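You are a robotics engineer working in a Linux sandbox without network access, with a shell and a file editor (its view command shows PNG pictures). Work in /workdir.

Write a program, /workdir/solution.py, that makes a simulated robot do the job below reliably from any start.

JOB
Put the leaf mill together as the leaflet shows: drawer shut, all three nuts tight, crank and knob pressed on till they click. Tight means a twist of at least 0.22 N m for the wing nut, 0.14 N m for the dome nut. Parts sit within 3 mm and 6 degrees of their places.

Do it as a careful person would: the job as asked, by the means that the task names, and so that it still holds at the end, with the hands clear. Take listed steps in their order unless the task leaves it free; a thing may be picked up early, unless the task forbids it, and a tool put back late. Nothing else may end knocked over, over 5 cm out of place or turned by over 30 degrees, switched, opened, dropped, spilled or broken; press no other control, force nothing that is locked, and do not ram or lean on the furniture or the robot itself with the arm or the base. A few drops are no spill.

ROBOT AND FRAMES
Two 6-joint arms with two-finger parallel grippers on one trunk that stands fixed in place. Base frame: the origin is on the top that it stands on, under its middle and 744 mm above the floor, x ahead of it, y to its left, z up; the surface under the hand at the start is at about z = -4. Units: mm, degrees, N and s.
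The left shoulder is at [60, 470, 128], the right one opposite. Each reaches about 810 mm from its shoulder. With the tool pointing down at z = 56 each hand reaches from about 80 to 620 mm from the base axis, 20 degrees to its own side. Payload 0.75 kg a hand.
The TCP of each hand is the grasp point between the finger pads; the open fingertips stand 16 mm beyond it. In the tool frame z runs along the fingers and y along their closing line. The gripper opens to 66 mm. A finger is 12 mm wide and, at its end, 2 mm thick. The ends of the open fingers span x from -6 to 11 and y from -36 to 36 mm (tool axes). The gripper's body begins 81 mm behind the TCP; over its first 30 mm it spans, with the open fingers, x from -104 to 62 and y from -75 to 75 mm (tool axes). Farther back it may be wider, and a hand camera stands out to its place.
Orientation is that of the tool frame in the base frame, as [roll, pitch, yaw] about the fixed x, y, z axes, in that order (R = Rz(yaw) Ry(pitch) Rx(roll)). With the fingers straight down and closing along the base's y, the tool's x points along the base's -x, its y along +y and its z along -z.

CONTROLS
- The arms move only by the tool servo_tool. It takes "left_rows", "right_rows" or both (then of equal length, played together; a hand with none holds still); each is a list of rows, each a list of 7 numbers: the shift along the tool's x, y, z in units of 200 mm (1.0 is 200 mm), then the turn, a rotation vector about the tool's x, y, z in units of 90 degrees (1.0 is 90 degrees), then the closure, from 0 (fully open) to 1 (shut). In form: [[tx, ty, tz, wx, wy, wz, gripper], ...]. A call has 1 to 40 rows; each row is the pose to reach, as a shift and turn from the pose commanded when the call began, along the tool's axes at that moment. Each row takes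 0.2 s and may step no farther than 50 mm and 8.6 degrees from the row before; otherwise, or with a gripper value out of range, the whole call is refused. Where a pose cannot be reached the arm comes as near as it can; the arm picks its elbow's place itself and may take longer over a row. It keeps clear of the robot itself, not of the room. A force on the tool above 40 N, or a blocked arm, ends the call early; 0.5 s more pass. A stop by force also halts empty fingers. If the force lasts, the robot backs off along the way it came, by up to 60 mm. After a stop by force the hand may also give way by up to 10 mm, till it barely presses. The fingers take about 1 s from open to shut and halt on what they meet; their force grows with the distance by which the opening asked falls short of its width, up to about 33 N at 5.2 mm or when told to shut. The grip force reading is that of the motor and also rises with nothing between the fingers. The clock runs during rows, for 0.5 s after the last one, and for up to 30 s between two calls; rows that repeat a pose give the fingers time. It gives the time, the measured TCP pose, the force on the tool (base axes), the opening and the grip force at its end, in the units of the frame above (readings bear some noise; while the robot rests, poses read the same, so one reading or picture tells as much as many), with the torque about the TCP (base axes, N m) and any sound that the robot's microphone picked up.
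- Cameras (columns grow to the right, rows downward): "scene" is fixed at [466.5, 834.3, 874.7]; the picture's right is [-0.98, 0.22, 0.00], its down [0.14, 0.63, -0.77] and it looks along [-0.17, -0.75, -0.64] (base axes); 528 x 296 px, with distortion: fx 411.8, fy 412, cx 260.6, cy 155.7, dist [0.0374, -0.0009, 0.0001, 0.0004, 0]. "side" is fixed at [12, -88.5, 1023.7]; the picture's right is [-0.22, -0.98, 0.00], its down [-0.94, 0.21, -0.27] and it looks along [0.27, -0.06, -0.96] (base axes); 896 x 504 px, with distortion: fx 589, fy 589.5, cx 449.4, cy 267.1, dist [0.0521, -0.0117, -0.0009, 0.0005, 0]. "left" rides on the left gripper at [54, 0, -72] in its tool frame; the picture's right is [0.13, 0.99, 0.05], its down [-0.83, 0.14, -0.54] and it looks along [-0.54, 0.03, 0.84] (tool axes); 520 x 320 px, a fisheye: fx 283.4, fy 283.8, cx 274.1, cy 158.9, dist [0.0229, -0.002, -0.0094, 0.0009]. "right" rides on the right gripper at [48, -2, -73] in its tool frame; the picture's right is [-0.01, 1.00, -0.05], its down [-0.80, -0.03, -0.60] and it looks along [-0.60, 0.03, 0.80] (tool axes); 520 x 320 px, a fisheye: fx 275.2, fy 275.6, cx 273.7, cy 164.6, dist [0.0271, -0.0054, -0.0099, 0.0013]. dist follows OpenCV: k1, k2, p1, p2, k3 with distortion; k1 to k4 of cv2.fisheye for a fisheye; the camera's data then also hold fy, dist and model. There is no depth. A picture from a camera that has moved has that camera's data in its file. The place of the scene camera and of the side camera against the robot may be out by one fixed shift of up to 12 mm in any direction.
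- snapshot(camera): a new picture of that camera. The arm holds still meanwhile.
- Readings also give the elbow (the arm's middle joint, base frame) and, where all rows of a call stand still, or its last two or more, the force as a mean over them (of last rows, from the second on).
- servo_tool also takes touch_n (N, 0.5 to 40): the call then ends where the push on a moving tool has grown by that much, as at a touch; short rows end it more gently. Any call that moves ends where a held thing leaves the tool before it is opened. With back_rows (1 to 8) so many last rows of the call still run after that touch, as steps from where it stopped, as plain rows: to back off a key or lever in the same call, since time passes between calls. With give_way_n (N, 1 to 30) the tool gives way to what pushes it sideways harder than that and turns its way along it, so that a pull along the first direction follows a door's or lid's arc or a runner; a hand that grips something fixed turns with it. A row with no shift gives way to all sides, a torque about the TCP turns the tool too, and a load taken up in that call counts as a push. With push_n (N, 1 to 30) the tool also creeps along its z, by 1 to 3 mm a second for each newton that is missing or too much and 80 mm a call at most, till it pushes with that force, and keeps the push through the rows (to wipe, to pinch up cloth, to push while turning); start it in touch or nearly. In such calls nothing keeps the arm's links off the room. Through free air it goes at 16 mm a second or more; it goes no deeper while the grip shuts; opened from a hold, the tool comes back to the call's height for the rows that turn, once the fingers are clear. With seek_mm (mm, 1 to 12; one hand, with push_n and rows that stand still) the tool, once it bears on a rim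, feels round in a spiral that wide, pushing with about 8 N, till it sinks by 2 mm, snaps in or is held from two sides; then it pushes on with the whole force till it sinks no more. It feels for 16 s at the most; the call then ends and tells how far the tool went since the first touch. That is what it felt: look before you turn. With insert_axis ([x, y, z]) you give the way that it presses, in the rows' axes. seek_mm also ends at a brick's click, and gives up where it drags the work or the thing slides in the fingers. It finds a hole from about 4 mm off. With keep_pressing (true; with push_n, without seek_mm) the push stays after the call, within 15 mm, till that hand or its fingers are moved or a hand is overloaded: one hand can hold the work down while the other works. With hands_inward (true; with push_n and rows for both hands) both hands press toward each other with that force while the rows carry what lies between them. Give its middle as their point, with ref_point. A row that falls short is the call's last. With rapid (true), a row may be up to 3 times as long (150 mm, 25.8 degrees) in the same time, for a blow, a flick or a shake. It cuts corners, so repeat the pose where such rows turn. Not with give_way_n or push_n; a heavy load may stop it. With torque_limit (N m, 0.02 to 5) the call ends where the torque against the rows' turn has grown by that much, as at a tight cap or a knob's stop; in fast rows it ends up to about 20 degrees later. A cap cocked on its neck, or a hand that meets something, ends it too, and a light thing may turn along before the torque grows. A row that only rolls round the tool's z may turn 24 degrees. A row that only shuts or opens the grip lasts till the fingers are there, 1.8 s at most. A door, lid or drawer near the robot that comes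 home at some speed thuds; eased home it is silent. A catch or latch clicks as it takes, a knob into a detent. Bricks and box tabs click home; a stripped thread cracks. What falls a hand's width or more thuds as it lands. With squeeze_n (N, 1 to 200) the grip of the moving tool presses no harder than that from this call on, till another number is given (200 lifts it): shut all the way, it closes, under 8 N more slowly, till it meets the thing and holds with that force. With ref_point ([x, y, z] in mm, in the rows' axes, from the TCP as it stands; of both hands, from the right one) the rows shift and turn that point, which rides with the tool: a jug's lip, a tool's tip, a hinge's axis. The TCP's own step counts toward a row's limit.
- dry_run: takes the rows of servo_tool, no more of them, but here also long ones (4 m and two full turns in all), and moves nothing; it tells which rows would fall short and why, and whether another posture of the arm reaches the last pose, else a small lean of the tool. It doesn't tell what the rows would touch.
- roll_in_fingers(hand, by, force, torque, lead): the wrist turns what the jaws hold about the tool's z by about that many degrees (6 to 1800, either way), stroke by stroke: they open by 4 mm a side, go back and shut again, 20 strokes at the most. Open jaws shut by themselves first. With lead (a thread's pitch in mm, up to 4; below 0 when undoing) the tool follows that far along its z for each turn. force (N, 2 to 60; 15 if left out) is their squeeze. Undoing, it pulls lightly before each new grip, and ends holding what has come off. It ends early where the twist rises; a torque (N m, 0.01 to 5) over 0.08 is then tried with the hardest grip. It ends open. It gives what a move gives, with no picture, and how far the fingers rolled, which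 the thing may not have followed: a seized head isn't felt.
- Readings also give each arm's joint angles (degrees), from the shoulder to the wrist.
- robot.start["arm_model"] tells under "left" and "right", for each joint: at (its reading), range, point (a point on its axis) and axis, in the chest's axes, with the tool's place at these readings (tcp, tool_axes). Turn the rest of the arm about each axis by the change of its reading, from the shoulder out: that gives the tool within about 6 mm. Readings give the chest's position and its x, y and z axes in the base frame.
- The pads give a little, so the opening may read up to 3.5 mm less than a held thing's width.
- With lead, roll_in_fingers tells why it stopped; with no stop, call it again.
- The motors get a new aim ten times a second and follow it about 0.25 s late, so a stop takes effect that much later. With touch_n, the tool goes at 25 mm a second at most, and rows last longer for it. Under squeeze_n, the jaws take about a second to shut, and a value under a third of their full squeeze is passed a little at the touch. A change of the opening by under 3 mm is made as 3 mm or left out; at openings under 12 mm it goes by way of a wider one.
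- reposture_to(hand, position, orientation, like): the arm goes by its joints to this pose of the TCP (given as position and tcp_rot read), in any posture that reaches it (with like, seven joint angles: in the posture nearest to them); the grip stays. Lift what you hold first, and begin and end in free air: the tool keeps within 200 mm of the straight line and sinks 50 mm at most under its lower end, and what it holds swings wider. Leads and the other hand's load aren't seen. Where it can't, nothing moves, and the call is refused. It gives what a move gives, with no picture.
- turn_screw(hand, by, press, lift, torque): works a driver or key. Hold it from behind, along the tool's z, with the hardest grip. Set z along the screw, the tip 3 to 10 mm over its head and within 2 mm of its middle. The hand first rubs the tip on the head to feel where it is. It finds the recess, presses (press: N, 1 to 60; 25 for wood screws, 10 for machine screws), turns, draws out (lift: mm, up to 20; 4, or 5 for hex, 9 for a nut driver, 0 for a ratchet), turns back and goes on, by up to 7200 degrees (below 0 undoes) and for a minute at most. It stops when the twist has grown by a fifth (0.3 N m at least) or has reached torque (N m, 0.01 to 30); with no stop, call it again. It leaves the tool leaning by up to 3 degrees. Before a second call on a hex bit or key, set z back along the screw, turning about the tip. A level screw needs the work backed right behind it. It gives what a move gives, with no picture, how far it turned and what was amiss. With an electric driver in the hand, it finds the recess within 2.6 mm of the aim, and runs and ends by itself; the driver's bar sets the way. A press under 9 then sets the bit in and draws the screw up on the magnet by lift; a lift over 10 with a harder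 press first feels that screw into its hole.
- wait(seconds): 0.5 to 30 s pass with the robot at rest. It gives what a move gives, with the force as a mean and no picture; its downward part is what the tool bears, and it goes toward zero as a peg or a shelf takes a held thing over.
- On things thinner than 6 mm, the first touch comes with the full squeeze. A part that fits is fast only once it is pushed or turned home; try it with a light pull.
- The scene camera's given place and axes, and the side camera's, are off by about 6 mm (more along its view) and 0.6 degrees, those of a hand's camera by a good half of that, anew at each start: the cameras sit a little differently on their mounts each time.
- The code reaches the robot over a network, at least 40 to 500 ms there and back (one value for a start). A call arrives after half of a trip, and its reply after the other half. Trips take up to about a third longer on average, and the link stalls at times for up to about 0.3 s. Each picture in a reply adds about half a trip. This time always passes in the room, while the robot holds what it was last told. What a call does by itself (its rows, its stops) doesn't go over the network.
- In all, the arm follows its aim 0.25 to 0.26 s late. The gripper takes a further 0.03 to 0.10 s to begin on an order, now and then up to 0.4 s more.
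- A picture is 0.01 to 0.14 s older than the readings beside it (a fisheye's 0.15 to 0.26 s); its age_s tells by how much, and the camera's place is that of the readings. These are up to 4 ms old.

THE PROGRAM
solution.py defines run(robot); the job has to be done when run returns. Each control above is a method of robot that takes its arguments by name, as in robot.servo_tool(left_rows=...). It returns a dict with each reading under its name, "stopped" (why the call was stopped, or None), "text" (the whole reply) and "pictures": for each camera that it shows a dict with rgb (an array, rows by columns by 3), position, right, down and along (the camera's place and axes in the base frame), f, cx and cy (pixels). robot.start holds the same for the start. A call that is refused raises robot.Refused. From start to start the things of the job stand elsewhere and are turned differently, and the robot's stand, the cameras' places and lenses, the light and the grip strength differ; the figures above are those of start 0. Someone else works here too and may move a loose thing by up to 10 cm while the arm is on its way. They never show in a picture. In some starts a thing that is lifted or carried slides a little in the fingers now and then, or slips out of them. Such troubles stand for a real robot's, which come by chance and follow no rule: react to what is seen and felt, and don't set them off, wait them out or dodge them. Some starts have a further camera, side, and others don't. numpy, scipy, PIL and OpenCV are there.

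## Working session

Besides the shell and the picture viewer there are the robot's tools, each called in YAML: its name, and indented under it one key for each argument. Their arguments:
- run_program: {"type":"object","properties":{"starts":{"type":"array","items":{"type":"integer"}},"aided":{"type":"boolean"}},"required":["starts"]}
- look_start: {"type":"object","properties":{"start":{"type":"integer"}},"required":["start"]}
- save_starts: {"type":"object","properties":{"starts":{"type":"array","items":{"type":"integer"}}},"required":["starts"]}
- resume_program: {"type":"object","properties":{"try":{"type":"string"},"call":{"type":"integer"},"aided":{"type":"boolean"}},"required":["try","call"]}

Start 0 reads:
time_s: 0.0
left_position: [285.9, 33.1, 259.8]
left_tcp_rot: [179.2, -0.6, 179.7]
left_ft_force: [1.1, -0.8, -0.2]
left_wrist_torque: [0.05, 0.0, 0.06]
left_opening: 66.0
left_gripper_force: 0.1
left_joint angles: [62.6, 34.8, 0.0, 31.9, 0.1, 114.4, 62.3]
left_elbow: [160.9, 275.1, 341.2]
right_position: [410.8, -426.4, 261.3]
right_tcp_rot: [-179.7, -0.9, -180.0]
right_ft_force: [0.2, 0.3, 0.0]
right_wrist_torque: [0.04, -0.03, 0.02]
right_opening: 66.0
right_gripper_force: 0.0
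right_joint angles: [7.2, -0.2, 0.0, 83.9, -0.2, 97.2, 7.1]
right_elbow: [118.3, -463.1, 427.9]
chest position: [0.2, 0.1, 127.9]
chest axes: [[1.0, 0.0001, 0.0], [-0.0001, 1.0, 0.0], [0.0, 0.0, 1.0]]
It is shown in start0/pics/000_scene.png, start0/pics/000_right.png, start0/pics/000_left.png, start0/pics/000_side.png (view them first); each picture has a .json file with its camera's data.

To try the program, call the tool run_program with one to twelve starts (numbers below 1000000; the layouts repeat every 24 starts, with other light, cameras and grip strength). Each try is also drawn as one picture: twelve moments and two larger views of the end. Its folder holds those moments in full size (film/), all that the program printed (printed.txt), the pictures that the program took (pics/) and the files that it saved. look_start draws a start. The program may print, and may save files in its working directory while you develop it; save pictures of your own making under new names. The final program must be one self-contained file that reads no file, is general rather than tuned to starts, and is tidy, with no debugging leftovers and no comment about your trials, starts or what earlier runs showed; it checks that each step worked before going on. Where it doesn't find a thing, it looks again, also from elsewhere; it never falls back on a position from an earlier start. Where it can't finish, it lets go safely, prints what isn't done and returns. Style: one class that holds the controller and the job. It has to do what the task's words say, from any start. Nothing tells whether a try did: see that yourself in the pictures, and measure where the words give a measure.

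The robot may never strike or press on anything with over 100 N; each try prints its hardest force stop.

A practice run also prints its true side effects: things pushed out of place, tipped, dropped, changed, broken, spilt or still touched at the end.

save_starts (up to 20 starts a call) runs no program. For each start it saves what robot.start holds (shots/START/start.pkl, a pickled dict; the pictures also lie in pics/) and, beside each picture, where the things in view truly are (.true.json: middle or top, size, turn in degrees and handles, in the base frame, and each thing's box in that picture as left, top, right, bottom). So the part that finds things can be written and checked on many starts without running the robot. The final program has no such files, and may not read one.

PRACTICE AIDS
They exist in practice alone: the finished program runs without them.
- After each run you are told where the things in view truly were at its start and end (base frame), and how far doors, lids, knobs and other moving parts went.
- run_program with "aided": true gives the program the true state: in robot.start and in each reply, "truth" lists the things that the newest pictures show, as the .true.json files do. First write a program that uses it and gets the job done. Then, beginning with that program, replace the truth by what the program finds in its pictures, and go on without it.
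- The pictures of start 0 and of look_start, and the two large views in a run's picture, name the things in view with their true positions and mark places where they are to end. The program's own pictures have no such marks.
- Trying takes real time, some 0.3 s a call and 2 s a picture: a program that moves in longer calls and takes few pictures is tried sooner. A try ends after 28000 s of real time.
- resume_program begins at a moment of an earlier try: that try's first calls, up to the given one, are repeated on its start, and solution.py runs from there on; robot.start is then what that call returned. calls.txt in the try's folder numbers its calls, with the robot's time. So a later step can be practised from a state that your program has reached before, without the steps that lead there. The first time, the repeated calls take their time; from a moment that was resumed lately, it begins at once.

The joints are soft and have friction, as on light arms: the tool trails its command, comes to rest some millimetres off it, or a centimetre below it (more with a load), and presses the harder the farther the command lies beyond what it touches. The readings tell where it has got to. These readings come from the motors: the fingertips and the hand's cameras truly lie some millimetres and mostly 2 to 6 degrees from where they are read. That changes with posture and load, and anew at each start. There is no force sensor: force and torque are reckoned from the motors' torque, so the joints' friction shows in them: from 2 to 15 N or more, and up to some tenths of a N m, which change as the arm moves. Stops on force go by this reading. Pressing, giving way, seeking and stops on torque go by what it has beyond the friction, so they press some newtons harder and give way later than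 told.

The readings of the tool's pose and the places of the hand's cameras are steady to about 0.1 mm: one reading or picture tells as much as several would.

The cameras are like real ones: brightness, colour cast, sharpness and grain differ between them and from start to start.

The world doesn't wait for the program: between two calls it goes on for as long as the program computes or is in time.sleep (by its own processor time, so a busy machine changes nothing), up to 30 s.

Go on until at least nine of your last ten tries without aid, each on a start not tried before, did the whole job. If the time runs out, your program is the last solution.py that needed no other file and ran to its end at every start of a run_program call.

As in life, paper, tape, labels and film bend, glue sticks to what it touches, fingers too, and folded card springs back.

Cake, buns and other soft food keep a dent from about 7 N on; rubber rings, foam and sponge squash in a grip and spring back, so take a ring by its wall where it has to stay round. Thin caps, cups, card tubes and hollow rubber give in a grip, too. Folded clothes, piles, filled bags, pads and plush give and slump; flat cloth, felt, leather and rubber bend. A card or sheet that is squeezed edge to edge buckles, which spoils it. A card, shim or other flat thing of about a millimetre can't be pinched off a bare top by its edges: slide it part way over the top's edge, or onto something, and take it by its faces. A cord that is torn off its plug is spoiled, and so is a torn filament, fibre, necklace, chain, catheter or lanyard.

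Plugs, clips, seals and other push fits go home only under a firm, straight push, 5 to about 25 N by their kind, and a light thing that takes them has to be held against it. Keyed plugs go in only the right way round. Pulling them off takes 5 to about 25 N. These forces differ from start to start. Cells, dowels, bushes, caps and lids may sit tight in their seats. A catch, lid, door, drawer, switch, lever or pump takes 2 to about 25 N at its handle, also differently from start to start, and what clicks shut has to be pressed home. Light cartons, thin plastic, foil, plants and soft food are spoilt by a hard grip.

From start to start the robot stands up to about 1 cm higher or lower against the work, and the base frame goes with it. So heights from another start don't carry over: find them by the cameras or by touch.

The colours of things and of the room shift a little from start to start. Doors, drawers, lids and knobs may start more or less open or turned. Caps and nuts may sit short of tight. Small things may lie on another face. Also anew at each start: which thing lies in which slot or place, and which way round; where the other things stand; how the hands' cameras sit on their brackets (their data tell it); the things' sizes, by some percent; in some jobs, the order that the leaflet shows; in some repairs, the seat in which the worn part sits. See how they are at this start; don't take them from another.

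```bash
cd /workdir && ls -laR . | head -50 && cat start0/pics/*.json && nproc && free -g && python3 -V && pip list 2>/dev/null
```

```text
.:
total 16
drwxr-xr-x  4 agent agent 4096 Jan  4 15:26 .
drwxr-xr-x 22 root  root  4096 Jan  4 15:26 ..
drwxr-xr-x  2 agent agent 4096 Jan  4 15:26 pics
drwxr-xr-x  3 agent agent 4096 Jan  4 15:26 start0

./pics:
total 8
drwxr-xr-x 2 agent agent 4096 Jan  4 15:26 .
drwxr-xr-x 4 agent agent 4096 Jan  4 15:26 ..

./start0:
total 12
drwxr-xr-x 3 agent agent 4096 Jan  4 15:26 .
drwxr-xr-x 4 agent agent 4096 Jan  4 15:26 ..
drwxr-xr-x 2 agent agent 4096 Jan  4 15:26 pics

./start0/pics:
total 1412
drwxr-xr-x 2 agent agent   4096 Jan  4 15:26 .
drwxr-xr-x 3 agent agent   4096 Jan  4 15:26 ..
-rw-r--r-- 1 agent agent    268 Jan  1  1970 000_left.json
-rw-r--r-- 1 agent agent 227819 Jan  1  1970 000_left.png
-rw-r--r-- 1 agent agent    273 Jan  1  1970 000_right.json
-rw-r--r-- 1 agent agent 253665 Jan  1  1970 000_right.png
-rw-r--r-- 1 agent agent    271 Jan  1  1970 000_scene.json
-rw-r--r-- 1 agent agent 272275 Jan  1  1970 000_scene.png
-rw-r--r-- 1 agent agent    274 Jan  1  1970 000_side.json
-rw-r--r-- 1 agent agent 661608 Jan  1  1970 000_side.png
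{"position": [231.0, 32.9, 331.7], "right": [-0.1266, 0.9914, -0.0318], "down": [0.8385, 0.124, 0.5306], "along": [0.53, 0.0405, -0.8471], "f": 283.4, "cx": 274.1, "cy": 158.9, "fy": 283.8, "dist": [0.0229, -0.002, -0.0094, 0.0009], "model": "fisheye", "age_s": 0.193}{"position": [364.1, -428.2, 335.9], "right": [0.0075, 0.9991, 0.0427], "down": [0.8086, -0.0312, 0.5876], "along": [0.5884, 0.0301, -0.8081], "f": 275.2, "cx": 273.7, "cy": 164.6, "fy": 275.6, "dist": [0.0271, -0.0054, -0.0099, 0.0013], "model": "fisheye", "age_s": 0.182}{"position": [466.5, 834.3, 874.7], "right": [-0.976, 0.2178, 0.0], "down": [0.1397, 0.626, -0.7672], "along": [-0.1671, -0.7488, -0.6414], "f": 411.8, "cx": 260.6, "cy": 155.7, "fy": 412.0, "dist": [0.0374, -0.0009, 0.0001, 0.0004, 0], "model": "radial", "age_s": 0.113}{"position": [12.0, -88.5, 1023.7], "right": [-0.2177, -0.976, 0.0], "down": [-0.9388, 0.2093, -0.2737], "along": [0.2671, -0.0596, -0.9618], "f": 589.0, "cx": 449.4, "cy": 267.1, "fy": 589.5, "dist": [0.0521, -0.0117, -0.0009, 0.0005, 0], "model": "radial", "age_s": 0.109}2
               total        used        free      shared  buff/cache   available
Mem:               3           0           3           0           0           3
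Swap:              0           0           0
Python 3.13.15
```

View /workdir/start0/pics/000_scene.png

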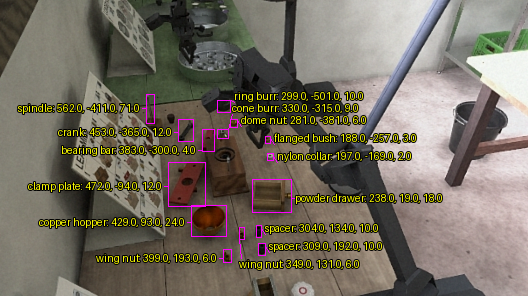

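View /workdir/start0/pics/000_side.png

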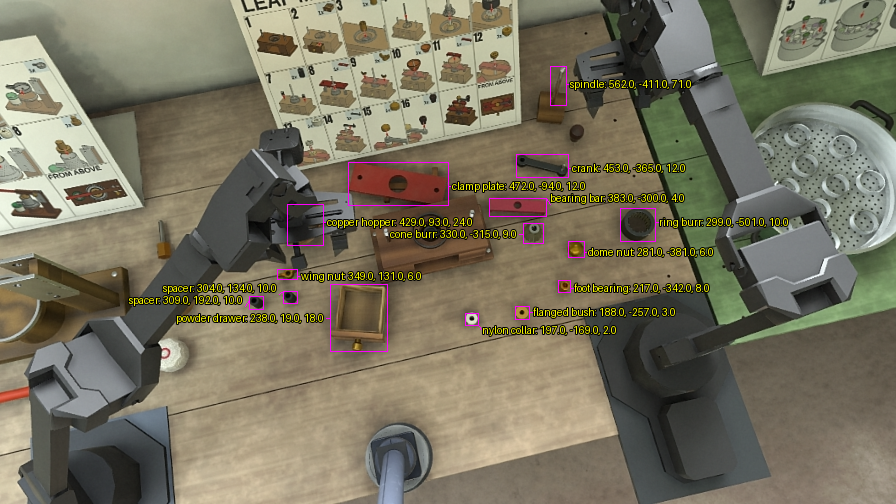

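View /workdir/start0/pics/000_left.png

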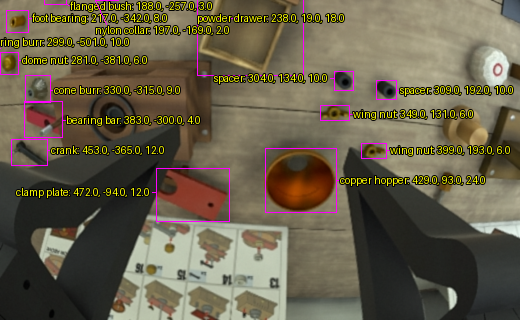

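View /workdir/start0/pics/000_right.png

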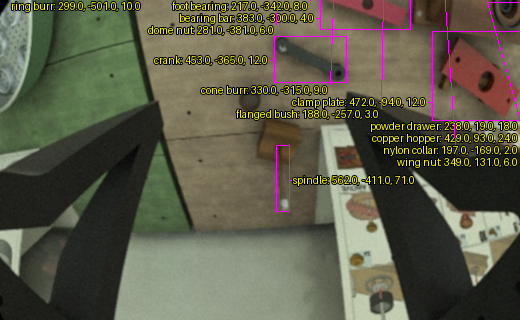

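save_starts:
  starts: [0,1,2,3,4,5,6,7,8,9,10,11]

```text
shots/0: start.pkl, pics/000_scene.true.json, pics/000_right.true.json, pics/000_left.true.json, pics/000_side.true.json
shots/1: start.pkl, pics/000_scene.true.json, pics/000_right.true.json, pics/000_left.true.json, pics/000_side.true.json
shots/2: start.pkl, pics/000_scene.true.json, pics/000_right.true.json, pics/000_left.true.json, pics/000_side.true.json
shots/3: start.pkl, pics/000_scene.true.json, pics/000_right.true.json, pics/000_left.true.json, pics/000_side.true.json
shots/4: start.pkl, pics/000_scene.true.json, pics/000_right.true.json, pics/000_left.true.json, pics/000_side.true.json
shots/5: start.pkl, pics/000_scene.true.json, pics/000_right.true.json, pics/000_left.true.json, pics/000_side.true.json
shots/6: start.pkl, pics/000_scene.true.json, pics/000_right.true.json, pics/000_left.true.json, pics/000_side.true.json
shots/7: start.pkl, pics/000_scene.true.json, pics/000_right.true.json, pics/000_left.true.json, pics/000_side.true.json
shots/8: start.pkl, pics/000_scene.true.json, pics/000_right.true.json, pics/000_left.true.json, pics/000_side.true.json
shots/9: start.pkl, pics/000_scene.true.json, pics/000_right.true.json, pics/000_left.true.json, pics/000_side.true.json
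shots/10: start.pkl, pics/000_scene.true.json, pics/000_right.true.json, pics/000_left.true.json, pics/000_side.true.json
shots/11: start.pkl, pics/000_scene.true.json, pics/000_right.true.json, pics/000_left.true.json, pics/000_side.true.json
```

```bash
cd /workdir && find . -type f | head -80; python3 -c "import numpy, scipy, cv2, PIL; print(numpy.__version__, scipy.__version__, cv2.__version__, PIL.__version__)"; python3 -c "help('modules')" 2>/dev/null | head -80; which gcc g++ cc clang; df -h .
```

```text
./shots/3/start.pkl
./shots/3/pics/000_scene.png
./shots/3/pics/000_left.json
./shots/3/pics/000_left.png
./shots/3/pics/000_side.true.json
./shots/3/pics/000_scene.json
./shots/3/pics/000_scene.true.json
./shots/3/pics/000_right.true.json
./shots/3/pics/000_right.png
./shots/3/pics/000_left.true.json
./shots/3/pics/000_side.json
./shots/3/pics/000_right.json
./shots/3/pics/000_side.png
./shots/8/start.pkl
./shots/8/pics/000_scene.png
./shots/8/pics/000_left.json
./shots/8/pics/000_left.png
./shots/8/pics/000_side.true.json
./shots/8/pics/000_scene.json
./shots/8/pics/000_scene.true.json
./shots/8/pics/000_right.true.json
./shots/8/pics/000_right.png
./shots/8/pics/000_left.true.json
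./shots/8/pics/000_side.json
./shots/8/pics/000_right.json
./shots/8/pics/000_side.png
./shots/5/start.pkl
./shots/5/pics/000_scene.png
./shots/5/pics/000_left.json
./shots/5/pics/000_left.png
./shots/5/pics/000_side.true.json
./shots/5/pics/000_scene.json
./shots/5/pics/000_scene.true.json
./shots/5/pics/000_right.true.json
./shots/5/pics/000_right.png
./shots/5/pics/000_left.true.json
./shots/5/pics/000_side.json
./shots/5/pics/000_right.json
./shots/5/pics/000_side.png
./shots/9/start.pkl
./shots/9/pics/000_scene.png
./shots/9/pics/000_left.json
./shots/9/pics/000_left.png
./shots/9/pics/000_side.true.json
./shots/9/pics/000_scene.json
./shots/9/pics/000_scene.true.json
./shots/9/pics/000_right.true.json
./shots/9/pics/000_right.png
./shots/9/pics/000_left.true.json
./shots/9/pics/000_side.json
./shots/9/pics/000_right.json
./shots/9/pics/000_side.png
./shots/2/start.pkl
./shots/2/pics/000_scene.png
./shots/2/pics/000_left.json
./shots/2/pics/000_left.png
./shots/2/pics/000_side.true.json
./shots/2/pics/000_scene.json
./shots/2/pics/000_scene.true.json
./shots/2/pics/000_right.true.json
./shots/2/pics/000_right.png
./shots/2/pics/000_left.true.json
./shots/2/pics/000_side.json
./shots/2/pics/000_right.json
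./shots/2/pics/000_side.png
./shots/11/start.pkl
./shots/11/pics/000_scene.png
./shots/11/pics/000_left.json
./shots/11/pics/000_left.png
./shots/11/pics/000_side.true.json
./shots/11/pics/000_scene.json
./shots/11/pics/000_scene.true.json
./shots/11/pics/000_right.true.json
./shots/11/pics/000_right.png
./shots/11/pics/000_left.true.json
./shots/11/pics/000_side.json
./shots/11/pics/000_right.json
./shots/11/pics/000_side.png
./shots/6/start.pkl
./shots/6/pics/000_scene.png
2.3.5 1.16.1 4.12.0 12.3.0

Please wait a moment while I gather a list of all available modules...

OpenGL              _stat               fcntl               readline
PIL                 _statistics         filecmp             reprlib
__future__          _string             fileinput           resource
__hello__           _strptime           fnmatch             rlcompleter
__phello__          _struct             fractions           robot_link
_abc                _suggestions        fsspec              runpy
_aix_support        _symtable           ftplib              sched
_android_support    _sysconfig          functools           scipy
_apple_support      _sysconfigdata__linux_x86_64-linux-gnu gc                  secrets
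_ast                _testbuffer         genericpath         select
_asyncio            _testcapi           getopt              selectors
_bisect             _testclinic         getpass             shelve
_blake2             _testclinic_limited gettext             shlex
_bz2                _testexternalinspection glfw                shutil
_codecs             _testimportmultiple glob                signal
_codecs_cn          _testinternalcapi   graphlib            site
_codecs_hk          _testlimitedcapi    grp                 smtplib
_codecs_iso2022     _testmultiphase     gzip                socket
_codecs_jp          _testsinglephase    hashlib             socketserver
_codecs_kr          _thread             heapq               sqlite3
_codecs_tw          _threading_local    hmac                sre_compile
_collections        _tokenize           html                sre_constants
_collections_abc    _tracemalloc        http                sre_parse
_colorize           _typing             idlelib             ssl
_compat_pickle      _uuid               imaplib             stat
_compression        _warnings           importlib           statistics
_contextvars        _weakref            importlib_resources string
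_csv                _weakrefset         inspect             stringprep
_ctypes             _xxtestfuzz         io                  struct
_ctypes_test        _zoneinfo           ipaddress           subprocess
_curses             abc                 itertools           symtable
_curses_panel       absl                json                sys
_datetime           antigravity         keyword             sysconfig
_dbm                argparse            linecache           syslog
_decimal            array               locale              tabnanny
_elementtree        ast                 logging             tarfile
_functools          asyncio             lzma                tempfile
_gdbm               atexit              mailbox             termios
_hashlib            base64              marshal             test
_heapq              bdb                 math                textwrap
_imp                binascii            mimetypes           this
_interpchannels     bisect              mmap                threading
_interpqueues       builtins            modulefinder        time
_interpreters       bz2                 mujoco              timeit
_io                 cProfile            multiprocessing     tkinter
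_ios_support        calendar            netrc               token
_json               cmath               ntpath              tokenize
_locale             cmd                 nturl2path          tomllib
_lsprof             code                numbers             trace
_lzma               codecs              numpy               traceback
_markupbase         codeop              opcode              tracemalloc
_md5                collections         operator            tty
_multibytecodec     colorsys            optparse            turtle
_multiprocessing    compileall          os                  turtledemo
_opcode             concurrent          pathlib             types
_opcode_metadata    configparser        pdb                 typing
_operator           contextlib          pickle              typing_extensions
_osx_support        contextvars         pickletools         unicodedata
_pickle             copy                pkgutil             unittest
_posixshmem         copyreg             platform            urllib
_posixsubprocess    csv                 plistlib            uuid
_py_abc             ctypes              poplib              venv
_pydatetime         curses              posix               warnings
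_pydecimal          cv2                 posixpath           wave
_pyio               dataclasses         pprint              weakref
_pylong             datetime            profile             webbrowser
_pyrepl             dbm                 pstats              wsgiref
_queue              decimal             pty                 xml
_random             difflib             pwd                 xmlrpc
_sha1               dis                 py_compile          xxlimited
_sha2               doctest             pyclbr              xxlimited_35
_sha3               email               pydoc               xxsubtype
_signal             encodings           pydoc_data          zipapp
_sitebuiltins       ensurepip           pyexpat             zipfile
_socket             enum                queue               zipimport
_sqlite3            errno               quopri              zipp
_sre                etils               random              zlib
Filesystem      Size  Used Avail Use% Mounted on
/dev/vda        252G  1.4G   80G   2% /which: no gcc in (/usr/local/sbin:/usr/local/bin:/usr/sbin:/usr/bin:/sbin:/bin)
which: no g++ in (/usr/local/sbin:/usr/local/bin:/usr/sbin:/usr/bin:/sbin:/bin)
which: no cc in (/usr/local/sbin:/usr/local/bin:/usr/sbin:/usr/bin:/sbin:/bin)
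which: no clang in (/usr/local/sbin:/usr/local/bin:/usr/sbin:/usr/bin:/sbin:/bin)
```

```bash
cd /workdir && cat shots/0/pics/000_side.true.json; echo; python3 -c "
import pickle, pprint
d=pickle.load(open('shots/0/start.pkl','rb'))
for k,v in d.items():
    if k=='pictures':
        for c,p in v.items():
            print(c,{a:(b.shape if a=='rgb' else b) for a,b in p.items()})
    else: print(k, ':', v)
"; ls shots/*/pics/*side.png
```

```text
{"time_s": 0.0, "things": [{"name": "powder drawer", "centre": [238.0, 19.0, 18.0], "size": [89.0, 111.0, 44.0], "yaw": -107.0, "tilt": 0, "foot_top_z": [-4.0, 40.0], "box": [330, 284, 387, 351]}, {"name": "foot bearing", "centre": [217.0, -342.0, 8.0], "size": [17.0, 17.0, 23.0], "yaw": -85.0, "tilt": 0, "foot_top_z": [-4.0, 19.0], "box": [558, 280, 570, 292]}, {"name": "spindle", "centre": [562.0, -411.0, 71.0], "size": [8.0, 8.0, 142.0], "yaw": -37.0, "tilt": 0, "foot_top_z": [0.0, 142.0], "box": [550, 66, 566, 105]}, {"name": "cone burr", "centre": [330.0, -315.0, 9.0], "size": [34.0, 36.0, 25.0], "yaw": -87.0, "tilt": 0, "foot_top_z": [-4.0, 21.0], "box": [523, 223, 543, 243]}, {"name": "ring burr", "centre": [299.0, -501.0, 10.0], "size": [54.0, 53.0, 27.0], "yaw": -97.0, "tilt": 0, "foot_top_z": [-4.0, 23.0], "box": [620, 208, 655, 241]}, {"name": "spacer", "centre": [309.0, 192.0, 10.0], "size": [17.0, 16.0, 27.0], "yaw": -84.0, "tilt": 0, "foot_top_z": [-4.0, 23.0], "box": [249, 296, 263, 309]}, {"name": "spacer", "centre": [304.0, 134.0, 10.0], "size": [17.0, 16.0, 27.0], "yaw": -126.0, "tilt": 0, "foot_top_z": [-4.0, 23.0], "box": [283, 291, 297, 303]}, {"name": "clamp plate", "centre": [472.0, -94.0, 12.0], "size": [175.0, 56.0, 8.0], "yaw": 67.0, "tilt": 0, "foot_top_z": [8.0, 16.0], "box": [348, 162, 448, 205]}, {"name":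 "copper hopper", "centre": [429.0, 93.0, 24.0], "size": [87.0, 87.0, 55.0], "yaw": -77.0, "tilt": 0, "foot_top_z": [-4.0, 51.0], "box": [287, 204, 323, 245]}, {"name": "bearing bar", "centre": [383.0, -300.0, 4.0], "size": [102.0, 23.0, 15.0], "yaw": -106.0, "tilt": 0, "foot_top_z": [-4.0, 12.0], "box": [489, 198, 546, 216]}, {"name": "flanged bush", "centre": [188.0, -257.0, 3.0], "size": [23.0, 22.0, 14.0], "yaw": -118.0, "tilt": 0, "foot_top_z": [-4.0, 11.0], "box": [515, 306, 529, 319]}, {"name": "nylon collar", "centre": [197.0, -169.0, 2.0], "size": [21.0, 20.0, 12.0], "yaw": -99.0, "tilt": 0, "foot_top_z": [-4.0, 8.0], "box": [465, 313, 478, 325]}, {"name": "wing nut", "centre": [349.0, 131.0, 6.0], "size": [36.0, 16.0, 20.0], "yaw": -80.0, "tilt": 0, "foot_top_z": [-4.0, 16.0], "box": [277, 269, 297, 279]}, {"name": "wing nut", "centre": [399.0, 193.0, 6.0], "size": [36.0, 16.0, 20.0], "yaw": -73.0, "tilt": 0, "foot_top_z": [-4.0, 16.0]}, {"name": "crank", "centre": [453.0, -365.0, 12.0], "size": [97.0, 20.0, 31.0], "yaw": -118.0, "tilt": 0, "foot_top_z": [-4.0, 27.0], "box": [516, 154, 568, 177]}, {"name": "dome nut", "centre": [281.0, -381.0, 6.0], "size": [27.0, 26.0, 20.0], "yaw": -93.0, "tilt": 0, "foot_top_z": [-4.0, 16.0], "box": [568, 241, 584, 257]}]}
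stopped : None
text : time_s: 0.0
left_position: [285.9, 33.1, 259.8]
left_tcp_rot: [179.2, -0.6, 179.7]
left_ft_force: [1.1, -0.8, -0.2]
left_wrist_torque: [0.05, 0.0, 0.06]
left_opening: 66.0
left_gripper_force: 0.1
left_joint angles: [62.6, 34.8, 0.0, 31.9, 0.1, 114.4, 62.3]
left_elbow: [160.9, 275.1, 341.2]
right_position: [410.8, -426.4, 261.3]
right_tcp_rot: [-179.7, -0.9, -180.0]
right_ft_force: [0.2, 0.3, 0.0]
right_wrist_torque: [0.04, -0.03, 0.02]
right_opening: 66.0
right_gripper_force: 0.0
right_joint angles: [7.2, -0.2, 0.0, 83.9, -0.2, 97.2, 7.1]
right_elbow: [118.3, -463.1, 427.9]
chest position: [0.2, 0.1, 127.9]
chest axes: [[1.0, 0.0001, 0.0], [-0.0001, 1.0, 0.0], [0.0, 0.0, 1.0]]
time_s : 0.0
left_position : [285.9, 33.1, 259.8]
left_tcp_rot : [179.2, -0.6, 179.7]
left_ft_force : [1.1, -0.8, -0.2]
left_wrist_torque : [0.05, 0.0, 0.06]
left_opening : 66.0
left_gripper_force : 0.1
left_joint angles : [62.6, 34.8, 0.0, 31.9, 0.1, 114.4, 62.3]
left_elbow : [160.9, 275.1, 341.2]
right_position : [410.8, -426.4, 261.3]
right_tcp_rot : [-179.7, -0.9, -180.0]
right_ft_force : [0.2, 0.3, 0.0]
right_wrist_torque : [0.04, -0.03, 0.02]
right_opening : 66.0
right_gripper_force : 0.0
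right_joint angles : [7.2, -0.2, 0.0, 83.9, -0.2, 97.2, 7.1]
right_elbow : [118.3, -463.1, 427.9]
chest position : [0.2, 0.1, 127.9]
chest axes : [[1.0, 0.0001, 0.0], [-0.0001, 1.0, 0.0], [0.0, 0.0, 1.0]]
scene {'position': array([466.5, 834.3, 874.7]), 'right': array([-0.976 ,  0.2178,  0.    ]), 'down': array([ 0.1397,  0.626 , -0.7672]), 'along': array([-0.1671, -0.7488, -0.6414]), 'f': 411.8, 'cx': 260.6, 'cy': 155.7, 'fy': 412.0, 'dist': array([ 0.0374, -0.0009,  0.0001,  0.0004,  0.    ]), 'model': 'radial', 'age_s': 0.113, 'rgb': (296, 528, 3)}
right {'position': array([ 364.1, -428.2,  335.9]), 'right': array([0.0075, 0.9991, 0.0427]), 'down': array([ 0.8086, -0.0312,  0.5876]), 'along': array([ 0.5884,  0.0301, -0.8081]), 'f': 275.2, 'cx': 273.7, 'cy': 164.6, 'fy': 275.6, 'dist': array([ 0.0271, -0.0054, -0.0099,  0.0013]), 'model': 'fisheye', 'age_s': 0.182, 'rgb': (320, 520, 3)}
left {'position': array([231. ,  32.9, 331.7]), 'right': array([-0.1266,  0.9914, -0.0318]), 'down': array([0.8385, 0.124 , 0.5306]), 'along': array([ 0.53  ,  0.0405, -0.8471]), 'f': 283.4, 'cx': 274.1, 'cy': 158.9, 'fy': 283.8, 'dist': array([ 0.0229, -0.002 , -0.0094,  0.0009]), 'model': 'fisheye', 'age_s': 0.193, 'rgb': (320, 520, 3)}
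side {'position': array([  12. ,  -88.5, 1023.7]), 'right': array([-0.2177, -0.976 ,  0.    ]), 'down': array([-0.9388,  0.2093, -0.2737]), 'along': array([ 0.2671, -0.0596, -0.9618]), 'f': 589.0, 'cx': 449.4, 'cy': 267.1, 'fy': 589.5, 'dist': array([ 0.0521, -0.0117, -0.0009,  0.0005,  0.    ]), 'model': 'radial', 'age_s': 0.109, 'rgb': (504, 896, 3)}
arm_model : {'left': {'at': [62.62, 34.76, 0.0, 31.88, 0.15, 114.38, 62.28], 'range': [[-175.0, 175.0], [-104.0, 70.0], [0.0, 0.0], [2.0, 178.0], [-175.0, 175.0], [-105.0, 126.0], [-175.0, 175.0]], 'point': [[60.0, 470.0, -48.0], [60.0, 470.0, 0.0], [60.0, 470.0, 0.0], [161.2, 274.7, 212.5], [245.6, 111.6, 291.8], [287.8, 30.1, 331.5], [286.8, 31.7, 226.8]], 'axis': [[0.0, 0.0, -1.0], [0.888, 0.4599, 0.0], [0.0, 0.0, 0.0], [0.888, 0.4599, 0.0], [-0.4222, 0.8152, -0.3965], [0.8884, 0.459, -0.0024], [0.0103, -0.0148, 0.9998]], 'slides': [False, False, False, False, False, False, False], 'tcp': [285.9, 33.1, 131.8], 'tool_axes': [[-0.9999, 0.006, 0.0096], [0.0062, 0.9999, 0.0148], [-0.0095, 0.0148, -0.9998]]}, 'right': {'at': [7.2, -0.21, 0.0, 83.91, -0.23, 97.24, 7.1], 'range': [[-175.0, 175.0], [-104.0, 70.0], [0.0, 0.0], [2.0, 178.0], [-175.0, 175.0], [-105.0, 126.0], [-175.0, 175.0]], 'point': [[60.0, -470.0, -48.0], [60.0, -470.0, 0.0], [60.0, -470.0, 0.0], [118.0, -462.7, 300.3], [315.2, -437.8, 322.2], [413.8, -425.3, 333.2], [412.2, -425.9, 228.4]], 'axis': [[0.0, 0.0, 1.0], [-0.1253, 0.9921, 0.0], [0.0, 0.0, 0.0], [-0.1253, 0.9921, 0.0], [0.9861, 0.1246, 0.1097], [-0.1249, 0.9922, -0.0041], [-0.0158, -0.0061, -0.9999]], 'slides': [False, False, False, False, False, False, False], 'tcp': [410.7, -426.5, 133.5], 'tool_axes': [[-0.9999, -0.0004, 0.015], [-0.0005, 1.0, -0.0061], [-0.015, -0.0061, -0.9999]]}}
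shots/0/pics/000_side.png
shots/1/pics/000_side.png
shots/10/pics/000_side.png
shots/11/pics/000_side.png
shots/2/pics/000_side.png
shots/3/pics/000_side.png
shots/4/pics/000_side.png
shots/5/pics/000_side.png
shots/6/pics/000_side.png
shots/7/pics/000_side.png
shots/8/pics/000_side.png
shots/9/pics/000_side.png
```

View /workdir/shots/0/pics/000_side.png

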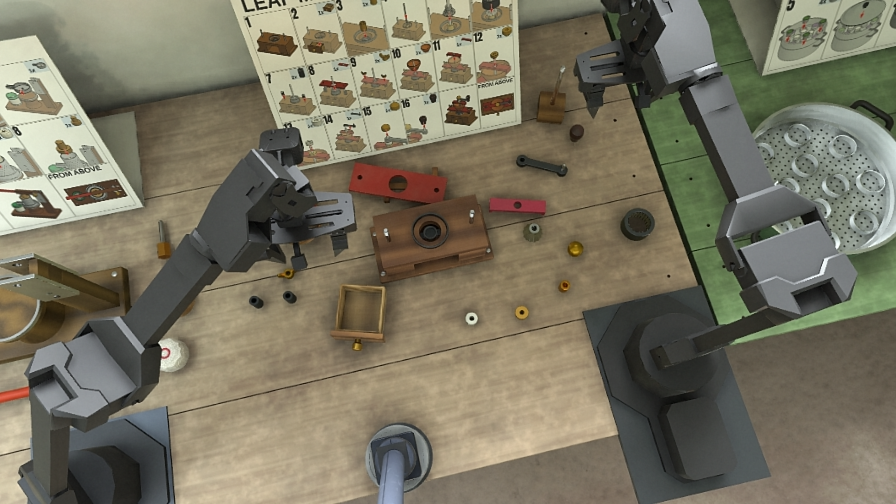

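```bash
cd /workdir && mkdir -p tmp && python3 -c "
import cv2, numpy as np
ims=[cv2.imread(f'shots/{i}/pics/000_side.png') for i in range(1,7)]
print([i.shape for i in ims])
ims=[cv2.resize(i,(896,504)) for i in ims]
cv2.imwrite('tmp/a.png',np.vstack([np.hstack(ims[i:i+2]) for i in (0,2,4)]))
"; for i in 0 1 2 3 4 5 6 7 8 9 10 11; do cat shots/$i/pics/000_side.json; echo; done;  for i in 0 1 2 3 4 5 6 7 8 9 10 11; do cat shots/$i/pics/000_scene.json; echo; done
```

```text
[(504, 896, 3), (504, 896, 3), (504, 896, 3), (504, 896, 3), (504, 896, 3), (504, 896, 3)]
{"position": [12.0, -88.5, 1023.7], "right": [-0.2177, -0.976, 0.0], "down": [-0.9388, 0.2093, -0.2737], "along": [0.2671, -0.0596, -0.9618], "f": 589.0, "cx": 449.4, "cy": 267.1, "fy": 589.5, "dist": [0.0521, -0.0117, -0.0009, 0.0005, 0], "model": "radial", "age_s": 0.109}
{"position": [-126.1, 21.3, 1463.0], "right": [0.1546, -0.988, 0.0], "down": [-0.9627, -0.1506, -0.2246], "along": [0.2219, 0.0347, -0.9744], "f": 703.0, "cx": 461.9, "cy": 236.9, "fy": 702.8, "dist": [0.1, -0.0231, -0.0003, 0.0021, 0], "model": "radial", "age_s": 0.121}
{"position": [-40.1, -10.9, 1106.4], "right": [0.1047, -0.9945, 0.0], "down": [-0.9508, -0.1001, -0.2932], "along": [0.2916, 0.0307, -0.956], "f": 645.1, "cx": 469.8, "cy": 267.1, "fy": 644.4, "dist": [0.1, -0.0127, -0.0003, 0.0013, 0], "model": "radial", "age_s": 0.013}
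{"position": [-102.8, 22.3, 1478.5], "right": [0.0478, -0.9989, 0.0], "down": [-0.9716, -0.0465, -0.232], "along": [0.2318, 0.0111, -0.9727], "f": 668.9, "cx": 440.1, "cy": 249.1, "fy": 669.8, "dist": [0.1, -0.0313, 0.0018, 0.0016, 0], "model": "radial", "age_s": 0.093}
{"position": [14.5, -74.6, 1178.4], "right": [-0.093, -0.9957, 0.0], "down": [-0.9676, 0.0903, -0.2359], "along": [0.2349, -0.0219, -0.9718], "f": 557.1, "cx": 450.9, "cy": 265.1, "fy": 557.4, "dist": [0.0985, -0.0313, 0.003, -0.0006, 0], "model": "radial", "age_s": 0.028}
{"position": [56.3, 59.3, 1174.6], "right": [-0.8002, -0.5997, 0.0], "down": [-0.5863, 0.7823, -0.2104], "along": [0.1262, -0.1684, -0.9776], "f": 515.7, "cx": 435.9, "cy": 259.3, "fy": 514.9, "dist": [0.0915, -0.0186, 0.0002, -0.0, 0], "model": "radial", "age_s": 0.048}
{"position": [228.0, 24.7, 1044.2], "right": [-0.9998, 0.0205, 0.0], "down": [0.0205, 0.9957, -0.0905], "along": [-0.0019, -0.0905, -0.9959], "f": 582.3, "cx": 460.4, "cy": 260.3, "fy": 583.7, "dist": [0.0889, -0.0236, 0.0011, -0.0003, 0], "model": "radial", "age_s": 0.032}
{"position": [-53.9, 21.4, 1040.2], "right": [-0.4322, -0.9018, 0.0], "down": [-0.8456, 0.4053, -0.3475], "along": [0.3133, -0.1502, -0.9377], "f": 603.7, "cx": 460.4, "cy": 250.1, "fy": 604.8, "dist": [0.1, -0.0298, -0.0005, -0.001, 0], "model": "radial", "age_s": 0.112}
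{"position": [104.2, -58.8, 1033.9], "right": [-0.791, -0.6118, 0.0], "down": [-0.6061, 0.7837, -0.1357], "along": [0.083, -0.1074, -0.9907], "f": 414.0, "cx": 453.5, "cy": 251.9, "fy": 415.0, "dist": [0.1, -0.0279, -0.0004, 0.002, 0], "model": "radial", "age_s": 0.109}
{"position": [-43.9, 106.3, 1365.1], "right": [-0.6803, -0.7329, 0.0], "down": [-0.6955, 0.6456, -0.3154], "along": [0.2311, -0.2146, -0.949], "f": 668.9, "cx": 435.8, "cy": 248.8, "fy": 670.6, "dist": [0.1, -0.0272, -0.0004, -0.0001, 0], "model": "radial", "age_s": 0.037}
{"position": [-140.7, -81.9, 1075.2], "right": [0.1379, -0.9904, 0.0], "down": [-0.9219, -0.1284, -0.3654], "along": [0.3619, 0.0504, -0.9308], "f": 664.4, "cx": 465.0, "cy": 263.0, "fy": 665.2, "dist": [0.0593, -0.0062, -0.0001, 0.0002, 0], "model": "radial", "age_s": 0.054}
{"position": [-36.6, -146.7, 1100.2], "right": [-0.075, -0.9972, 0.0], "down": [-0.9567, 0.072, -0.282], "along": [0.2812, -0.0212, -0.9594], "f": 671.5, "cx": 460.3, "cy": 242.4, "fy": 670.3, "dist": [0.0868, -0.0281, 0.0011, -0.0001, 0], "model": "radial", "age_s": 0.108}
{"position": [466.5, 834.3, 874.7], "right": [-0.976, 0.2178, 0.0], "down": [0.1397, 0.626, -0.7672], "along": [-0.1671, -0.7488, -0.6414], "f": 411.8, "cx": 260.6, "cy": 155.7, "fy": 412.0, "dist": [0.0374, -0.0009, 0.0001, 0.0004, 0], "model": "radial", "age_s": 0.113}
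{"position": [-173.6, 458.0, 970.3], "right": [-0.7917, -0.6109, 0.0], "down": [-0.4863, 0.6303, -0.6051], "along": [0.3697, -0.4791, -0.7961], "f": 395.7, "cx": 275.1, "cy": 151.4, "fy": 396.1, "dist": [0.0625, -0.0174, -0.0013, 0.0005, 0], "model": "radial", "age_s": 0.11}
{"position": [-143.0, 588.7, 819.5], "right": [-0.77, -0.6381, 0.0], "down": [-0.4138, 0.4993, -0.7613], "along": [0.4858, -0.5862, -0.6484], "f": 391.9, "cx": 264.3, "cy": 148.2, "fy": 391.1, "dist": [0.0471, -0.0311, 0.0002, 0.0011, 0], "model": "radial", "age_s": 0.025}
{"position": [-153.5, 443.0, 982.6], "right": [-0.8489, -0.5285, 0.0], "down": [-0.4217, 0.6774, -0.6028], "along": [0.3186, -0.5117, -0.7979], "f": 399.7, "cx": 275.5, "cy": 149.7, "fy": 398.9, "dist": [0.0683, -0.0101, 0.0008, 0.0017, 0], "model": "radial", "age_s": 0.093}
{"position": [-66.7, 520.3, 1006.0], "right": [-0.9249, -0.3802, 0.0], "down": [-0.3032, 0.7375, -0.6034], "along": [0.2294, -0.5581, -0.7974], "f": 395.8, "cx": 273.4, "cy": 148.6, "fy": 395.5, "dist": [0.0833, -0.0292, 0.0007, 0.0001, 0], "model": "radial", "age_s": 0.046}
{"position": [-312.1, 1023.7, 888.5], "right": [-0.8894, -0.4571, 0.0], "down": [-0.2356, 0.4583, -0.857], "along": [0.3918, -0.7622, -0.5153], "f": 403.7, "cx": 270.5, "cy": 144.3, "fy": 404.0, "dist": [0.0388, -0.0073, -0.0007, 0.001, 0], "model": "radial", "age_s": 0.046}
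{"position": [-293.0, 465.3, 1117.8], "right": [-0.6813, -0.732, 0.0], "down": [-0.5776, 0.5376, -0.6143], "along": [0.4496, -0.4185, -0.7891], "f": 403.7, "cx": 256.8, "cy": 147.9, "fy": 402.7, "dist": [0.016, 0.0022, -0.0007, -0.0018, 0], "model": "radial", "age_s": 0.017}
{"position": [-306.3, 432.2, 680.2], "right": [-0.7617, -0.6479, 0.0], "down": [-0.3851, 0.4528, -0.8042], "along": [0.521, -0.6126, -0.5944], "f": 358.0, "cx": 269.8, "cy": 142.9, "fy": 357.7, "dist": [0.069, -0.0347, 0.0008, 0.0004, 0], "model": "radial", "age_s": 0.114}
{"position": [532.4, 525.7, 688.2], "right": [-0.8832, 0.469, 0.0], "down": [0.3027, 0.57, -0.7639], "along": [-0.3582, -0.6746, -0.6454], "f": 346.5, "cx": 259.8, "cy": 150.7, "fy": 346.3, "dist": [0.0326, 0.0118, -0.0009, 0.0007, 0], "model": "radial", "age_s": 0.064}
{"position": [549.0, 634.8, 1120.3], "right": [-0.9349, 0.3548, 0.0], "down": [0.2846, 0.7498, -0.5974], "along": [-0.212, -0.5585, -0.802], "f": 399.7, "cx": 261.7, "cy": 151.4, "fy": 399.0, "dist": [0.0625, -0.0019, -0.0, 0.0009, 0], "model": "radial", "age_s": 0.088}
{"position": [-221.8, 724.9, 668.6], "right": [-0.782, -0.6232, 0.0], "down": [-0.3031, 0.3803, -0.8738], "along": [0.5446, -0.6833, -0.4863], "f": 416.0, "cx": 254.0, "cy": 139.8, "fy": 417.7, "dist": [0.0122, -0.003, -0.0012, -0.0008, 0], "model": "radial", "age_s": 0.101}
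{"position": [-90.3, 457.4, 970.6], "right": [-0.8577, -0.5142, 0.0], "down": [-0.3907, 0.6516, -0.6503], "along": [0.3344, -0.5577, -0.7597], "f": 379.3, "cx": 271.0, "cy": 151.3, "fy": 378.8, "dist": [0.022, -0.0018, 0.001, 0.0002, 0], "model": "radial", "age_s": 0.106}
```

View /workdir/tmp/a.png

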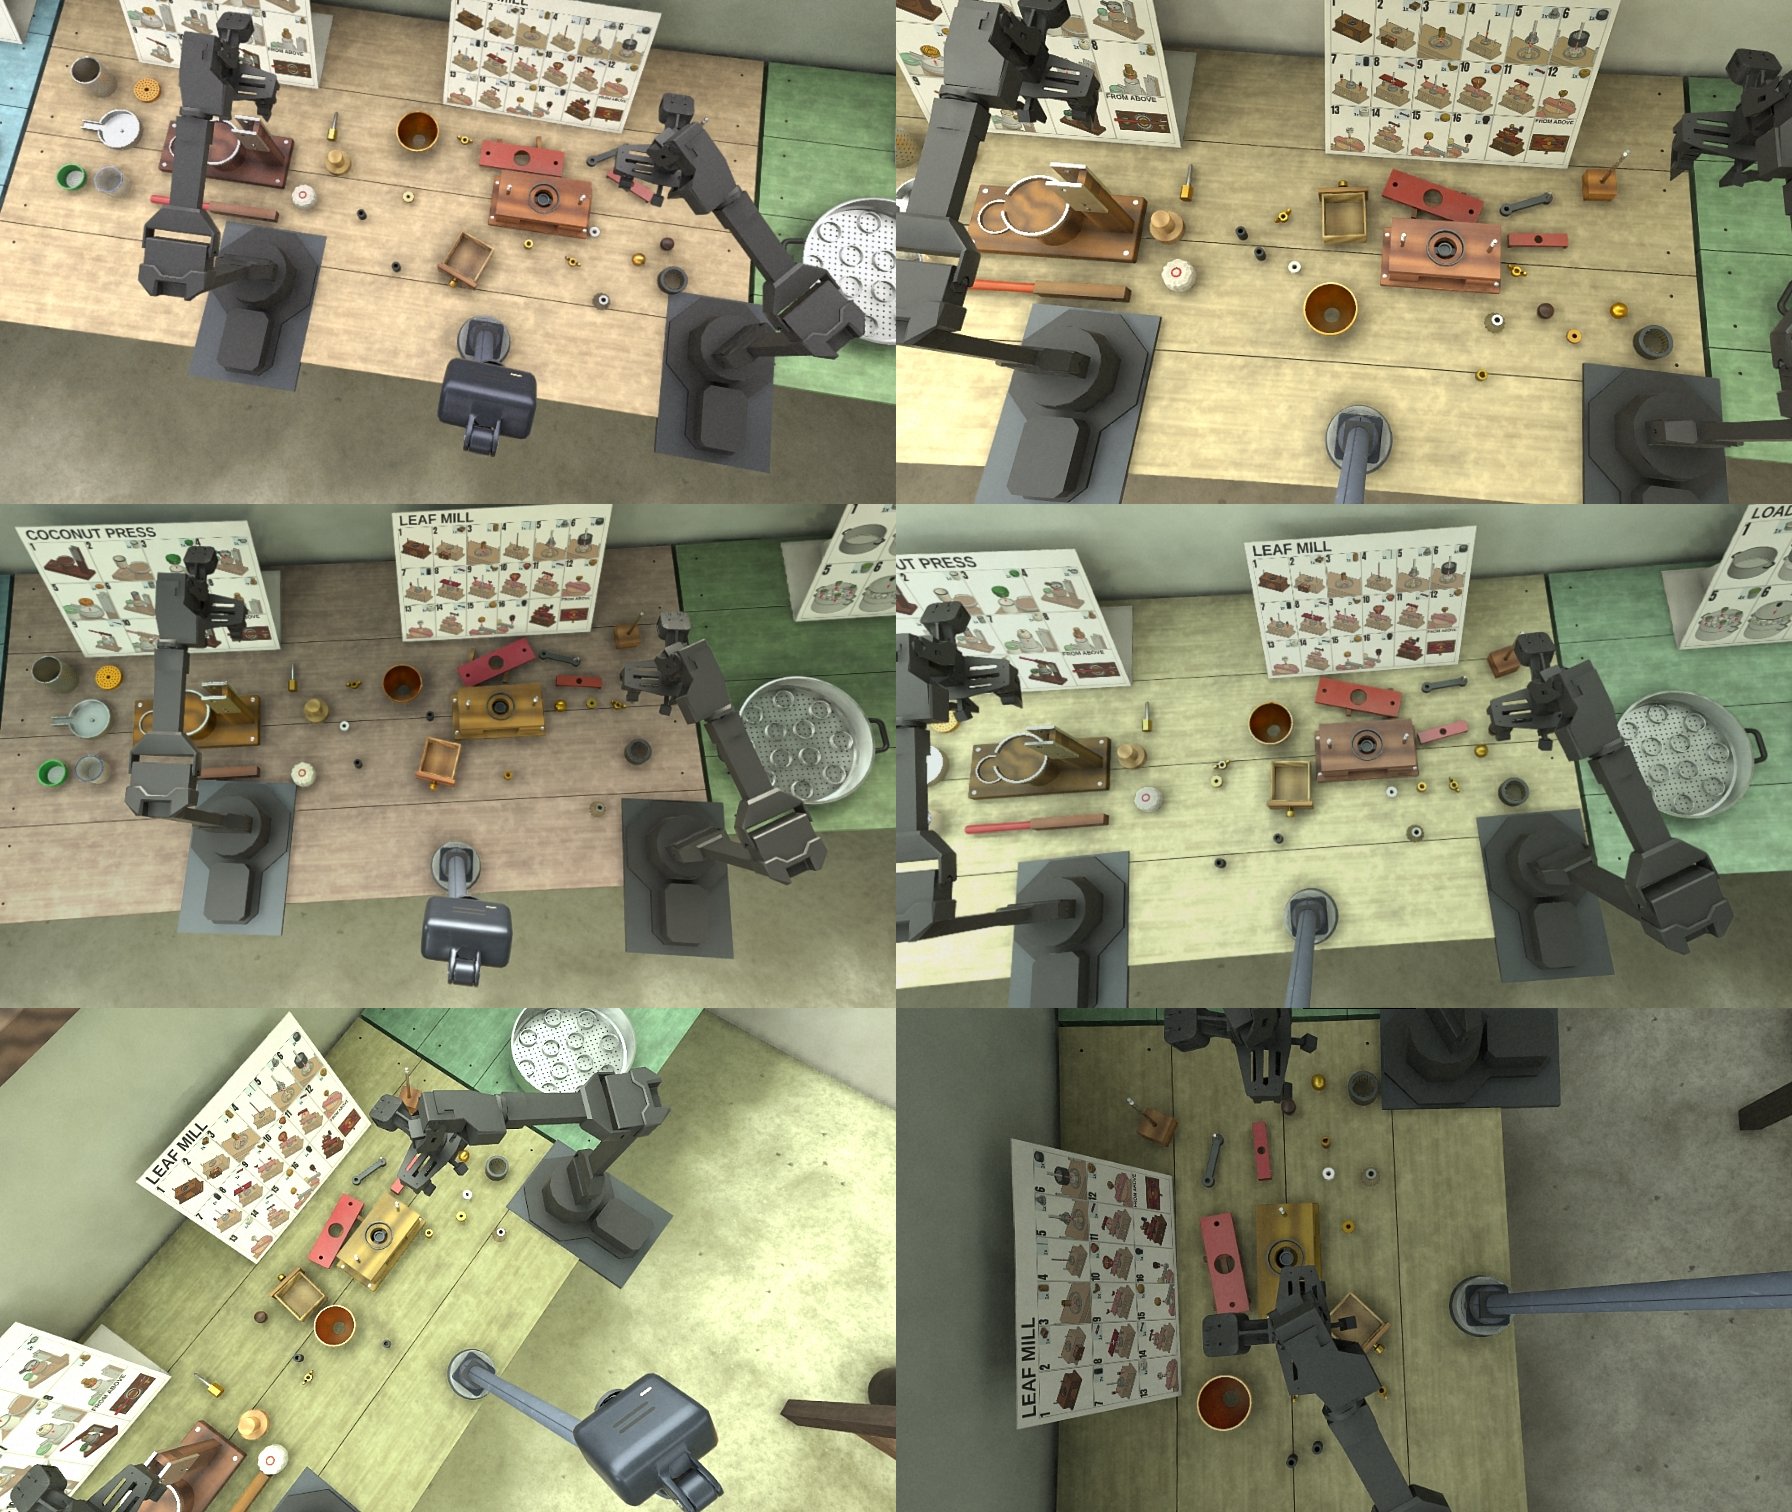

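save_starts:
  starts: [12,13,14,15,16,17,18,19,20,21,22,23]

```text
shots/12: start.pkl, pics/000_scene.true.json, pics/000_right.true.json, pics/000_left.true.json, pics/000_side.true.json
shots/13: start.pkl, pics/000_scene.true.json, pics/000_right.true.json, pics/000_left.true.json, pics/000_side.true.json
shots/14: start.pkl, pics/000_scene.true.json, pics/000_right.true.json, pics/000_left.true.json, pics/000_side.true.json
shots/15: start.pkl, pics/000_scene.true.json, pics/000_right.true.json, pics/000_left.true.json, pics/000_side.true.json
shots/16: start.pkl, pics/000_scene.true.json, pics/000_right.true.json, pics/000_left.true.json, pics/000_side.true.json
shots/17: start.pkl, pics/000_scene.true.json, pics/000_right.true.json, pics/000_left.true.json, pics/000_side.true.json
shots/18: start.pkl, pics/000_scene.true.json, pics/000_right.true.json, pics/000_left.true.json, pics/000_side.true.json
shots/19: start.pkl, pics/000_scene.true.json, pics/000_right.true.json, pics/000_left.true.json, pics/000_side.true.json
shots/20: start.pkl, pics/000_scene.true.json, pics/000_right.true.json, pics/000_left.true.json, pics/000_side.true.json
shots/21: start.pkl, pics/000_scene.true.json, pics/000_right.true.json, pics/000_left.true.json, pics/000_side.true.json
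shots/22: start.pkl, pics/000_scene.true.json, pics/000_right.true.json, pics/000_left.true.json, pics/000_side.true.json
shots/23: start.pkl, pics/000_scene.true.json, pics/000_right.true.json, pics/000_left.true.json, pics/000_side.true.json
```

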